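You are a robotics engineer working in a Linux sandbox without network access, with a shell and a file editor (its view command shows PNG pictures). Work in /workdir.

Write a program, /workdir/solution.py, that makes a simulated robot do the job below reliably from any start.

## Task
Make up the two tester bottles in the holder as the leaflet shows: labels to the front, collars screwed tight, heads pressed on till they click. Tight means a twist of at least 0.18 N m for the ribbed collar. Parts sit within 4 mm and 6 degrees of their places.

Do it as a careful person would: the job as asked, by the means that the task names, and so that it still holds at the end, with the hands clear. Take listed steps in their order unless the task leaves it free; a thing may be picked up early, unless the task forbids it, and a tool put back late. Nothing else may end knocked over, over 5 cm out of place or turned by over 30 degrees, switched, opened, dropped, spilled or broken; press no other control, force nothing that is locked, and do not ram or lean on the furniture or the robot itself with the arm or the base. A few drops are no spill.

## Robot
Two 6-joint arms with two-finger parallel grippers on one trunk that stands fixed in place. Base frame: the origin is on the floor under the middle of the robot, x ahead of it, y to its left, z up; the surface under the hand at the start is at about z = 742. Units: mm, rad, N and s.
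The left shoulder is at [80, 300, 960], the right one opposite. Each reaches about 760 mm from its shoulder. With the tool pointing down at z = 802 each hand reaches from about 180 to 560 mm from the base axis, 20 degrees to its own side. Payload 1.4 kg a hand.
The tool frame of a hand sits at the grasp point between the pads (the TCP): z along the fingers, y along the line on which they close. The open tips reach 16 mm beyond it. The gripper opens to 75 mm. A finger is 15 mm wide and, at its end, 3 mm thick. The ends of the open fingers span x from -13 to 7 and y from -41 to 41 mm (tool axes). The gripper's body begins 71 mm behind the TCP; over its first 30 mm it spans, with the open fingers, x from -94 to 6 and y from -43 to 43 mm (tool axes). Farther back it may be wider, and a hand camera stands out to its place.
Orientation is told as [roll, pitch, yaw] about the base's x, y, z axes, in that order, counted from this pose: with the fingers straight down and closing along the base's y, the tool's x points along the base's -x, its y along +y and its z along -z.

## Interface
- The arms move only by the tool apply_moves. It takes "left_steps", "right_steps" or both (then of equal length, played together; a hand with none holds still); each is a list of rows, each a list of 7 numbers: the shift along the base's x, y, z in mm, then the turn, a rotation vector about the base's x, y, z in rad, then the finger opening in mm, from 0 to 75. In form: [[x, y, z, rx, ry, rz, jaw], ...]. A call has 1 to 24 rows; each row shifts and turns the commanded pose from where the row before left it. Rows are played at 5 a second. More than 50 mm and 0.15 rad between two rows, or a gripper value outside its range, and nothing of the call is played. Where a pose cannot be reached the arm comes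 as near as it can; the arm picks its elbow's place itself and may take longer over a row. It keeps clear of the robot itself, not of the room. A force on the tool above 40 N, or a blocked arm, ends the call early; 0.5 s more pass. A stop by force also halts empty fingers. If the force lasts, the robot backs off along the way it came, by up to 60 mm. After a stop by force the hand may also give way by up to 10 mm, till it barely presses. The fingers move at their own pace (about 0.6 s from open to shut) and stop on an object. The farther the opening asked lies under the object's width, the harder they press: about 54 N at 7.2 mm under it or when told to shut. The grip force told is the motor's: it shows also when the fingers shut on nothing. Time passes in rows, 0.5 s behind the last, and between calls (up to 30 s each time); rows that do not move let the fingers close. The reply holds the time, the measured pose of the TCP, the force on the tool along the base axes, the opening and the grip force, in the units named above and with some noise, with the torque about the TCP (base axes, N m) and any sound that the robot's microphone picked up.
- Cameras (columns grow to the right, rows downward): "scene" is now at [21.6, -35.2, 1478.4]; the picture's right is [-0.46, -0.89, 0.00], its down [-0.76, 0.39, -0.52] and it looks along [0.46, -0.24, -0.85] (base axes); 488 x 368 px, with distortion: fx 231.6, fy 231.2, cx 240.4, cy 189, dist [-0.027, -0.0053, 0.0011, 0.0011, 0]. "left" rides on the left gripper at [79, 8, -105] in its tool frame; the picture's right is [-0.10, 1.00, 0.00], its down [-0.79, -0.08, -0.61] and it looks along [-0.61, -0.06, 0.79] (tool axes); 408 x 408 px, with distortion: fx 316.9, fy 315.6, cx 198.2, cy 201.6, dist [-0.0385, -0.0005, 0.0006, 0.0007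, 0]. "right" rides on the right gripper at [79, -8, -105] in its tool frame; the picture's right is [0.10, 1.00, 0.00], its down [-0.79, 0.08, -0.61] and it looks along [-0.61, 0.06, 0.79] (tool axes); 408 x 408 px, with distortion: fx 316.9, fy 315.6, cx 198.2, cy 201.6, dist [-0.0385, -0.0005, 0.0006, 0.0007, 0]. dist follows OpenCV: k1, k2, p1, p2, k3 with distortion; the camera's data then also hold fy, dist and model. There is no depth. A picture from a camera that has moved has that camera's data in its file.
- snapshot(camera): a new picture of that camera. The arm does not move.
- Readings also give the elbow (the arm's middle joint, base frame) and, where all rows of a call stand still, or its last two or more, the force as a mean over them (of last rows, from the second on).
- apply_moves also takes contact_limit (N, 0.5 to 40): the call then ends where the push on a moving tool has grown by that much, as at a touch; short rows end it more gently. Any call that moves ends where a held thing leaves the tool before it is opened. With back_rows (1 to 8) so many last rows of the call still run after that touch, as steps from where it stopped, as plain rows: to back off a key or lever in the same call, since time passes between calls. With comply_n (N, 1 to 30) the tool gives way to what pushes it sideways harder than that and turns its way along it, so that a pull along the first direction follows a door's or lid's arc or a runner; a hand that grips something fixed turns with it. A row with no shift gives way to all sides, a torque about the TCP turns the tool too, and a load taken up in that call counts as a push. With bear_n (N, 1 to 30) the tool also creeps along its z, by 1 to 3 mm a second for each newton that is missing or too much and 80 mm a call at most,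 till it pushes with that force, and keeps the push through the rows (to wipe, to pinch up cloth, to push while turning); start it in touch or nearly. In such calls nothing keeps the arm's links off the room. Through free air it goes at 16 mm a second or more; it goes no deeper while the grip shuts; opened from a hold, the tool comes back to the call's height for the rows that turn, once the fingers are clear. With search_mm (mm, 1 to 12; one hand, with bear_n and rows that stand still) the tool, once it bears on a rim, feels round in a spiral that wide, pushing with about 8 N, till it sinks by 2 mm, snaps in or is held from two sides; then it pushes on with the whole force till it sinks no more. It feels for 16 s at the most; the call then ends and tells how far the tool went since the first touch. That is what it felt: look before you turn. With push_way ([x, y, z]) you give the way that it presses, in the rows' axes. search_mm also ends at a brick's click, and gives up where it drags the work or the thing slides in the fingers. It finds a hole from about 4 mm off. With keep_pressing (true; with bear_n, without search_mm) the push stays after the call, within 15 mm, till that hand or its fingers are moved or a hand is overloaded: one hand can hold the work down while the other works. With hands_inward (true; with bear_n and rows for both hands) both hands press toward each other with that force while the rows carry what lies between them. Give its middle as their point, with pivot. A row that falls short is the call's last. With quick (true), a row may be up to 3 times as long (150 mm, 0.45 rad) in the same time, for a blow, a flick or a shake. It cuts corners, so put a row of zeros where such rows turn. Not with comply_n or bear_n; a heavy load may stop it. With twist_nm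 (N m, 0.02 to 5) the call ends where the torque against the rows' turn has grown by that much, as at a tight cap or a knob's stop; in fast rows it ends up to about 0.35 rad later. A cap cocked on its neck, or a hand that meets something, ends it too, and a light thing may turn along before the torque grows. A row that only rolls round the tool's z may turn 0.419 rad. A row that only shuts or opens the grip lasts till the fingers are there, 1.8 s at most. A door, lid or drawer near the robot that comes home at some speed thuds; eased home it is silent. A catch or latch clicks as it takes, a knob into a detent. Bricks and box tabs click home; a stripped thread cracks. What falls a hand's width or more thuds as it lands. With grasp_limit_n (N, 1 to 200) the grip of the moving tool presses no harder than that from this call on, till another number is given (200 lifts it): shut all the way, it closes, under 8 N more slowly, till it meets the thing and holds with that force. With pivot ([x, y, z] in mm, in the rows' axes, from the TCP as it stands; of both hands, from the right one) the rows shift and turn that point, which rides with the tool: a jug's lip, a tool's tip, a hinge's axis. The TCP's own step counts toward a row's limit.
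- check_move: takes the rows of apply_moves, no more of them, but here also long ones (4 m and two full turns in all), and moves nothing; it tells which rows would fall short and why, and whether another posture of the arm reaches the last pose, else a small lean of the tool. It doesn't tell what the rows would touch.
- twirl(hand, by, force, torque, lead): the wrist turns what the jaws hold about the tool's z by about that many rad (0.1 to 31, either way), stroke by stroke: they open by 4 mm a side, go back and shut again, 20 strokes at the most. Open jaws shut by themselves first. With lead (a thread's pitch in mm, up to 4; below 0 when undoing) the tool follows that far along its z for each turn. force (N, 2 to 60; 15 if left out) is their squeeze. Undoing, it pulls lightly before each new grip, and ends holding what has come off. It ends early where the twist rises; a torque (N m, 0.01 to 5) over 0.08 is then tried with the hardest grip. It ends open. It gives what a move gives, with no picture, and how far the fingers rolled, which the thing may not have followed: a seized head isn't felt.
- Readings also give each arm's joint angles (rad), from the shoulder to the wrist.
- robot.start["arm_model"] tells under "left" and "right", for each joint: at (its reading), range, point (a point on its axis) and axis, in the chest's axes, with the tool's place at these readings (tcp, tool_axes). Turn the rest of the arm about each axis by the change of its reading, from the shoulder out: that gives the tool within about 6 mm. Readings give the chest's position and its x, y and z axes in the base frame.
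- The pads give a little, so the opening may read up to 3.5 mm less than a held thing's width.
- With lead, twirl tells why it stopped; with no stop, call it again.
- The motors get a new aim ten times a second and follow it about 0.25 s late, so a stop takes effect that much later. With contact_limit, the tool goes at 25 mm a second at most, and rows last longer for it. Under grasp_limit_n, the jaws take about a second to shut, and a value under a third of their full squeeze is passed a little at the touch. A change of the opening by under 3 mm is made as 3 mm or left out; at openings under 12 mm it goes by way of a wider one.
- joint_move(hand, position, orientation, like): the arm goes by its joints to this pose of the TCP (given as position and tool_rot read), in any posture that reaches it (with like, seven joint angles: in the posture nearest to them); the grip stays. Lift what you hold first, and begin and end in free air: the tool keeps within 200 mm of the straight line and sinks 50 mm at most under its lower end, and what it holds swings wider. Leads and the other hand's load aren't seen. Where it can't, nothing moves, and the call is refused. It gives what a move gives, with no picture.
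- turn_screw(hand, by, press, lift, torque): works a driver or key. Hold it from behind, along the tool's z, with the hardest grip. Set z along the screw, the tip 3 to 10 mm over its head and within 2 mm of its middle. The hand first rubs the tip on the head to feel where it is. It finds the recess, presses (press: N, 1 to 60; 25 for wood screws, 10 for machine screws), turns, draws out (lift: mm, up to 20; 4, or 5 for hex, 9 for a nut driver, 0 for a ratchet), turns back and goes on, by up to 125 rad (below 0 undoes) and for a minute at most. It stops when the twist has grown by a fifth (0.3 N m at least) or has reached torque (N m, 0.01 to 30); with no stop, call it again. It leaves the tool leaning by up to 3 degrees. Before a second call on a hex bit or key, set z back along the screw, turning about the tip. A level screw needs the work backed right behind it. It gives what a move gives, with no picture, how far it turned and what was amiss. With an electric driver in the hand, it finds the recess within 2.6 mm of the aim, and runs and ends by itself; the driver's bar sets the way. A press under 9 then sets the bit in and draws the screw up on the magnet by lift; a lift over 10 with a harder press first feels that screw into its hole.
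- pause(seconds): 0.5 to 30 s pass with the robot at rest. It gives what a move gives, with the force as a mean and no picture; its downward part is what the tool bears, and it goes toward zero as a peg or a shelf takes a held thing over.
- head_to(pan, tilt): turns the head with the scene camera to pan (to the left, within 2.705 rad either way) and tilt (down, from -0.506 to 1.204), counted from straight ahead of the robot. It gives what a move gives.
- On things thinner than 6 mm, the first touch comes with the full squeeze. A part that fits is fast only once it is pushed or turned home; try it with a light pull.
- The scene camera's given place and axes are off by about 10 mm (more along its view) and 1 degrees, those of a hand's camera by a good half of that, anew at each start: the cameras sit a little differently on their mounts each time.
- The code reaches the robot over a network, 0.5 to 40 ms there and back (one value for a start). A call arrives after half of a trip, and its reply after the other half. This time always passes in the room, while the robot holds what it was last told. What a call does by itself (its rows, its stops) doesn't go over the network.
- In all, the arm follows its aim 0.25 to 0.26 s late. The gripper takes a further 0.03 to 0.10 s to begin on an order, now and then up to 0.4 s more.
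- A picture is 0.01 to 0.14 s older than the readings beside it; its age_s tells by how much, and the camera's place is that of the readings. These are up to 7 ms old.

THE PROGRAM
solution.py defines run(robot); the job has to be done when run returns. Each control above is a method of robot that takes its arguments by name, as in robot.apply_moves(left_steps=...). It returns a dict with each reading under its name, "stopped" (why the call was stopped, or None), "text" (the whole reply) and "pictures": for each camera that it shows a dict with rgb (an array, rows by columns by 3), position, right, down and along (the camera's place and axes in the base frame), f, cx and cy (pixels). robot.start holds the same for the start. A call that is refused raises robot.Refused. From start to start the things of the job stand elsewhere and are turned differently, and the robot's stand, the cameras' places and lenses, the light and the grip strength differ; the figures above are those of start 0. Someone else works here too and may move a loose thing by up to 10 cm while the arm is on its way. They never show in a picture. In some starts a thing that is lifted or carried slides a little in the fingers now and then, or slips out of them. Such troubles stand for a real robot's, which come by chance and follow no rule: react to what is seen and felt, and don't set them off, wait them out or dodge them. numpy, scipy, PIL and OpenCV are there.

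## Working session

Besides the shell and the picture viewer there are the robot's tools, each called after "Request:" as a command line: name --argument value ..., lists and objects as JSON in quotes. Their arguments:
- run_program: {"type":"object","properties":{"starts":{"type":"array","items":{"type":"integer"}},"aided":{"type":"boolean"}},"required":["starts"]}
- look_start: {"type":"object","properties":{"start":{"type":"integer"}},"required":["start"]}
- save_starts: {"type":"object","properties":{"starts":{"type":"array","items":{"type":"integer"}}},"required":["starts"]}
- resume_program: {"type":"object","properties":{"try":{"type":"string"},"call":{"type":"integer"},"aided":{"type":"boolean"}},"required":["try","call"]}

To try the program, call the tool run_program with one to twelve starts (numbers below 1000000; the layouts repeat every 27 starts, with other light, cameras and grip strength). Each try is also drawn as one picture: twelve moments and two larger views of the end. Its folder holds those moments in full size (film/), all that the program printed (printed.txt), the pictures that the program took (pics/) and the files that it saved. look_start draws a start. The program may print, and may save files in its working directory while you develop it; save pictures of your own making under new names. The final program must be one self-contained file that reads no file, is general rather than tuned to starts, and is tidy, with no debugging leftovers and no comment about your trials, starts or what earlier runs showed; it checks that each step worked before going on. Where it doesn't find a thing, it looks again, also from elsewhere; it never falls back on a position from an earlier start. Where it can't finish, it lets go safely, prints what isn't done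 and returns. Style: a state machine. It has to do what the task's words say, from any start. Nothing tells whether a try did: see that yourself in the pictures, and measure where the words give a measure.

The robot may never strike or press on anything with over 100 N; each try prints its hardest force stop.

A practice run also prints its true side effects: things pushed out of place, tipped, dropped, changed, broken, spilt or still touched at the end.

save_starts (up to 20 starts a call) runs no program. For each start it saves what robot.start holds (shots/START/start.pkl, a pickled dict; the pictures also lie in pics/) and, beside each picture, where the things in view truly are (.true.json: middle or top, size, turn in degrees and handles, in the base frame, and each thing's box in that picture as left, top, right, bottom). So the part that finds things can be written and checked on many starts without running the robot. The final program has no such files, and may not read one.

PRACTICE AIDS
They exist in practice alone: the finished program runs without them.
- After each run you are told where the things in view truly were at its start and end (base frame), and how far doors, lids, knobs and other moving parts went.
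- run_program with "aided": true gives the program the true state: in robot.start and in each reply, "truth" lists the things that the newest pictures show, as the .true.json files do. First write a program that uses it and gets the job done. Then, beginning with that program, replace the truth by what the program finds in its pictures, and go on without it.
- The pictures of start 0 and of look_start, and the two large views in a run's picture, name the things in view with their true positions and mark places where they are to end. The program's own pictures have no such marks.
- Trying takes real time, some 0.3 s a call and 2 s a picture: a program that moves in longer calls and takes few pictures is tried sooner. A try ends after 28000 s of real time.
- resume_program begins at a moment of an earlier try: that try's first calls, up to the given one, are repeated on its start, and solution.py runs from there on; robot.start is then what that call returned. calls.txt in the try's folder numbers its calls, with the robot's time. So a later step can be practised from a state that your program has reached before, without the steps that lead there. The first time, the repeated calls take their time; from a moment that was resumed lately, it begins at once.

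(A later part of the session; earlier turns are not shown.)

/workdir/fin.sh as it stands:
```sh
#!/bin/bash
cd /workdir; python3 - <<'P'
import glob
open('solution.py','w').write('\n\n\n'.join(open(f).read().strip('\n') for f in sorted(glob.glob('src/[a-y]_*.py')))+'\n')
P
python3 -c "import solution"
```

```bash
cd /workdir && sed -n '330,470p' runs/079_start372/calls.txt | awk '{printf "%s:%s:%s ", $1,$2,substr($4,1,2)} END{print ""}'; sed -n '1886,2010p' final_v13.py
```

```text
330:444.5:ap 331:446.2:ap 332:450.6:ap 333:451.8:ap 334:454.7:ap 335:456.4:ap 336:459.0:ap 337:460.2:ap 338:461.1:ap 339:462.8:ap 340:464.0:ap 341:465.2:ap 342:466.1:ap 343:467.8:ap 344:470.2:ap 345:471.4:ap 346:472.3:ap 347:474.0:ap 348:475.3:ap 349:476.4:ap 350:477.4:ap 351:479.1:ap 352:480.5:ap 353:480.5:sn 354:482.1:ap 355:482.1:sn 356:483.5:ap 357:485.0:ap 358:491.2:ap 359:492.3:ap 360:494.1:ap 361:495.6:ap 362:496.8:ap 363:498.1:ap 364:499.1:ap 365:500.6:ap 366:501.8:ap 367:502.9:ap 368:503.9:ap 369:505.6:ap 370:506.8:ap 371:506.8:sn 372:508.2:ap 373:508.2:sn 374:510.0:ap 375:510.0:sn 376:510.4:sn 377:514.9:ap 378:515.0:sn 379:516.5:ap 380:516.5:sn 381:518.0:ap 382:518.9:ap 383:519.9:ap 384:520.8:ap 385:520.8:sn 386:523.5:ap 387:524.8:ap 388:524.8:sn 389:529.2:ap 390:533.1:ap 391:533.1:sn 392:533.5:sn 393:533.8:sn 394:535.1:ap 395:535.2:sn 396:535.4:sn 397:537.0:ap 398:537.0:sn 399:537.5:sn 400:538.9:ap 401:538.9:sn 402:539.2:sn 403:540.8:ap 404:540.8:sn 405:541.1:sn 406:542.5:ap 407:542.5:sn 408:543.1:sn 409:544.5:ap 410:544.5:sn 411:545.0:sn 412:546.3:ap 413:547.5:ap 414:549.0:ap 415:549.0:sn 416:549.3:sn 417:549.8:sn 418:554.1:ap 419:556.9:ap 420:556.9:sn 421:559.1:ap 422:559.1:sn 423:561.6:ap 424:566.8:ap 425:568.3:ap 426:572.1:ap 427:573.8:ap 428:578.9:ap 429:580.5:ap 430:584.2:ap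 431:585.9:ap 432:591.1:ap 433:592.6:ap 434:596.3:ap 435:598.1:ap 436:603.3:ap 437:604.9:ap 438:608.6:ap 439:610.5:ap 440:615.7:ap 441:616.8:ap 442:620.5:ap 443:622.2:ap 444:627.4:ap 445:628.9:ap 446:632.7:ap 447:634.2:ap 448:639.9:ap 449:641.0:ap 450:644.4:ap 451:645.9:ap 452:647.2:ap 453:648.3:ap 454:649.2:ap 455:650.8:ap 456:652.8:ap 457:654.0:ap 458:654.9:ap 459:656.6:ap 460:657.9:ap 461:659.0:ap 462:659.9:ap 463:661.7:ap 464:663.0:ap 465:663.0:sn 466:664.9:ap 467:664.9:sn 468:667.1:ap 469:667.2:sn 470:667.5:sn 
SNAP_TURN = 2 * DEG  # how far a head turns clockwise as it goes home
STEM_CATCH = 2.5  # from how far aside the stem's tip finds into a head
SETBACKS_PER_STEP, PICKS_PER_STEP = 8, 16


def leaflet(world):
    """The steps in the leaflet's order, the green bottle's part before the pink one's."""
    steps = [Step(bottle, BOTTLE_HOLDS, world.holder, shift((POCKET_X, y, PLATE_TOP)), (POCKET_TOP - PLATE_TOP,))
             for bottle, y in zip(world.bottles, (POCKET_Y, -POCKET_Y))]
    for parts, holds, seat, gates, proud in ((world.rings, RING_HOLDS, SHOULDER_TOP, (NECK_TOP - SHOULDER_TOP,), 0),
                                             (world.pumps, PUMP_HOLDS, PUMP_SEAT, (FLANGE + 2, 36), 0),
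                                             (world.collars, COLLAR_HOLDS, NECK_TOP - 15, (53, 35, 25, 16), THREAD_LENGTH),
                                             (world.heads, HEAD_HOLDS, PUMP_SEAT + STEM_STEP, (STEM_TOP - STEM_STEP,), 0)):
        steps += [Step(part, holds, bottle, shift(seat * Z), gates, proud) for part, bottle in zip(parts, world.bottles)]
    return steps


class State(Enum):
    SURVEY = auto()
    INSPECT = auto()
    CHOOSE = auto()
    LOCATE = auto()
    PICK = auto()
    RAKE = auto()
    HAND_OVER = auto()
    SET_ASIDE = auto()
    CARRY = auto()
    INSERT = auto()
    PERCH = auto()
    PRESS = auto()
    RELEASE = auto()
    CHECK = auto()
    TIGHTEN = auto()
    RECOVER = auto()
    FINISH = auto()
    DONE = auto()


class Job:
    """The state machine. Each state is a method that gives the next state, or raises Trouble."""

    def __init__(self, robot):
        self.robot, self.world = robot, World(robot.start)
        self.planner = Planner(self.world)
        self.hands = {arm: Hand(robot, self.planner, arm) for arm in self.world.arms.values()}
        self.eyes = Eyes(robot, self.planner, self.hands)
        self.steps = leaflet(self.world)
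        self.step, self.transfer = self.steps[0], None
        self.state = self.fallback = State.SURVEY
        self.failures = (Trouble, robot.Refused, ValueError)

    @property
    def hand(self):
        return self.hands[self.transfer.arm]

    @property
    def helper(self):
        return self.hands[self.world.other(self.transfer.arm)]

    def run(self):
        while self.state is not State.DONE:
            self.advance()

    def advance(self):
        try:
            self.state = getattr(self, self.state.name.lower())()
        except self.failures as trouble:
            print(f"{self.step}: {trouble}")
            self.step.setbacks += 1
            self.state = State.RECOVER if self.step.setbacks <= SETBACKS_PER_STEP else State.FINISH

    def survey(self):
        """Clears the view and finds the large things with the scene camera, or else with the raised hands."""
        world, (left, right) = self.world, self.hands.values()
        for hand in (left, right):
            hand.swing()
            self.eyes.set_camera(hand.arm)
        wanted = [world.holder, world.pump_board, *world.bottles, world.bottle_board]
        for thing in wanted:
            world.lose(thing)
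        for hand, angle in ((None, 0), (None, 25), (None, -25), (left, -20), (right, -20), (None, 10), (None, -10)):
            if hand:
                hand.swing(angle * DEG)
                self.eyes.look(hand.arm.name)
            else:
                self.robot.head_to(pan=angle * DEG, tilt=1.0)
                self.eyes.look("scene")
            if all(thing.known or self.eyes.find(thing, origin(world.holder.pose) if world.holder.known else BENCH_MIDDLE, 480)
                   for thing in wanted):
                for bottle in world.bottles:
                    self.eyes.find(bottle, origin(bottle.pose), 50)
                self.fallback = State.INSPECT
                return State.INSPECT
            if hand:
                hand.swing()
        raise Trouble(f"the {next(thing.name for thing in wanted if not thing.known)} is not to be seen")

    def inspect(self):
        """Looks at the work with each hand, which finds the small parts and the arm's own errors."""
        world = self.world
        for arm, board, parts in ((world.arms["left"], world.bottle_board, world.rings),
                                  (world.arms["right"], world.pump_board, world.collars + world.heads)):
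            middle = carry(world.holder.pose, 30 * Z)
            for part in parts:
                world.lose(part, board.pose)
            self.hands[world.other(arm)].park()
            self.eyes.go_and_look(arm, middle, distance=400, behind=[world.holder])
            for aside in (-25 * DEG, 25 * DEG):
                spot = carry(board.pose, 60 * Z)
                matches = self.eyes.go_and_look(arm, spot, arm.bearing(spot) + aside, 300)
                for part in parts:
                    if not part.known or matches[part].due > 30 and matches[part].share < 0.65:
                        self.eyes.find(part, spot, 220)
            if board is world.pump_board:
                for pump, place in zip(world.pumps, board.pose @ RACK_PLACES):
                    world.put(pump, place, spread((1, 1, 0), (1.5, 1.5, 0.3)), board, frame=place @ shift(FLANGE * Z))
                self.eyes.go_and_look(arm, carry(board.pose, (RACK_X, 0, RACK_TOP)), distance=260, dip=20 * DEG, behind=[board])
            for aside in (-30 * DEG, 30 * DEG):
                self.eyes.go_and_look(arm, middle, arm.bearing(middle) + aside, 240, behind=[world.holder])
            self.hands[arm].park()
        self.fallback = State.CHOOSE
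        return State.CHOOSE

    def choose(self):
        """Takes the first step that is not done, after a glance whether the large things still stand where they did."""
```

```bash
cd /workdir && ls runs | tail -3 && cmp solution.py final_v13.py; tail -3 solution.py; sed -n '2010,2032p' final_v13.py
```

```text
086_start374
087_start373
088_start372
solution.py final_v13.py differ: byte 6872, line 184
def run(robot):
    robot.start['pictures']={c:robot.snapshot(camera=c)['pictures'][c] for c in ('left','right')}
    _run(robot)
        """Takes the first step that is not done, after a glance whether the large things still stand where they did."""
        step = next((step for step in self.steps if not step.done), None)
        if step is None:
            return State.FINISH
        self.step = step
        self.eyes.glance("scene")
        if step.placed:
            return State.TIGHTEN
        if not step.part.known:
            return State.LOCATE
        if not step.part.hand:
            return State.PICK
        if self.transfer.stop is None:
            return State.CARRY
        return State.HAND_OVER if self.transfer.sequel else State.SET_ASIDE

    def views_of(self, point, dip, behind=()):
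        """Brings one hand's camera after the other to see a point."""
        for arm in sorted(self.hands, key=lambda arm: -arm.side * point[1]):
            self.hands[self.world.other(arm)].park()
            azimuth = arm.bearing(point) + self.world.random.normal(0, 0.15 * self.step.setbacks)
            if self.eyes.go_and_look(arm, point, azimuth, 260, dip, behind):
                yield arm
```

```bash
cd /workdir && cp solution.py /tmp/harness.py && ./fin.sh && cmp solution.py runs/079_start369/solution.py && echo "final restored"; grep -o "Y[0-9]*$" runs/088_start372/log.txt | uniq -c | head -12
```

```text
final restored
     10 Y25
      1 Y24
      2 Y25
      2 Y24
      5 Y25
     11 Y353
      2 Y352
      1 Y353
      1 Y354
      1 Y355
      1 Y356
      1 Y357
```

```bash
cd /workdir && cp /tmp/harness.py solution.py
```

```text
(no output)
```

Request:
resume_program --try "079_start371" --call 602 --aided true

```text
start 371: the program ran to its end; ended at 906 s after 73 calls; force stops 0; side effects: none; picture: runs/089_start371/film.png
truly, at the start (base frame, mm): green bottle middle [544.0, 141.0, 832.0], turned -131.0 degrees; green neck ring middle [455.0, 270.0, 758.0], turned -120.0 degrees; pump middle [477.0, -270.0, 857.0], turned -100.0 degrees; pink bottle middle [575.0, 247.0, 832.0], turned -159.0 degrees; pink neck ring middle [429.0, 165.0, 758.0], turned -174.0 degrees; pump middle [465.0, -339.0, 857.0], turned -100.0 degrees; ribbed collar middle [398.0, -212.0, 762.0], turned -100.0 degrees; pump head middle [367.0, -310.0, 763.0], turned -100.0 degrees; ribbed collar middle [389.0, -263.0, 762.0], turned -100.0 degrees; pump head middle [358.0, -360.0, 763.0], turned -100.0 degrees; bottle board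 middle [513.0, 209.0, 748.0], turned -97.0 degrees; pump board middle [424.0, -296.0, 828.0], turned -100.0 degrees
truly, at the end (base frame, mm): green bottle middle [454.0, 9.0, 836.0], turned -102.0 degrees; green neck ring middle [454.0, 9.0, 890.0], turned -176.0 degrees; pump middle [455.0, 9.0, 861.0], turned -62.0 degrees; pink bottle middle [436.0, -90.0, 836.0], turned -102.0 degrees; pink neck ring middle [435.0, -89.0, 890.0], turned -174.0 degrees; ribbed collar middle [436.0, -90.0, 911.0], turned -81.0 degrees; pump head middle [442.0, 12.0, 956.0], turned -102.0 degrees; ribbed collar middle [454.0, 9.0, 911.0], turned -162.0 degrees; pump head middle [424.0, -88.0, 956.0], turned -102.0 degrees; pump board middle [424.0, -296.0, 828.0], turned -100.0 degrees
green free 0.01 | Nm@deg -0.01@0 0.03@-1 0.08@-1 0.24@-1 0.31@0 0.44@0 0.40@0 0.16@0 0.23@0 0.12@1 0.22@1 0.37@2 0.39@2 0.38@2 0.55@2
pink free 0.01 | Nm@deg 0.00@0 0.03@0 0.03@-1 0.14@-1 0.27@0 0.46@0 0.54@0
```

```bash
cd /workdir && ./fin.sh && cmp solution.py runs/079_start369/solution.py && echo "final restored"; for s in $(seq 369 380); do echo "== $s"; cat runs/079_start$s/printed.txt; done
```

```text
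final restored
== 369
green bottle for the holder: it is not where it was
Both testers are made up.
== 370
pink bottle for the holder: it is not where it was
head for the pink bottle: the right arm fell short
head for the pink bottle: it is not where it was
Both testers are made up.
== 371
Both testers are made up.
== 372
Both testers are made up.
== 373
Both testers are made up.
== 374
pink bottle for the holder: it is not where it was
pump for the pink bottle: it can't be made out in the fingers
Both testers are made up.
== 375
collar for the green bottle: it is not where it was
Both testers are made up.
== 376
Both testers are made up.
== 377
Both testers are made up.
== 378
head for the pink bottle: the fingers missed it
head for the pink bottle: it is not where it was
head for the pink bottle: the right arm stopped in row 10 (right hand): the held thing left the tool; the commanded pose is now the measured one
Both testers are made up.
== 379
Both testers are made up.
== 380
collar for the pink bottle: the right arm stopped in row 1 (right hand): the force on the tool passed its limit at 40 N (the readings are from after the stop); the commanded pose is now the measured one
Both testers are made up.
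```

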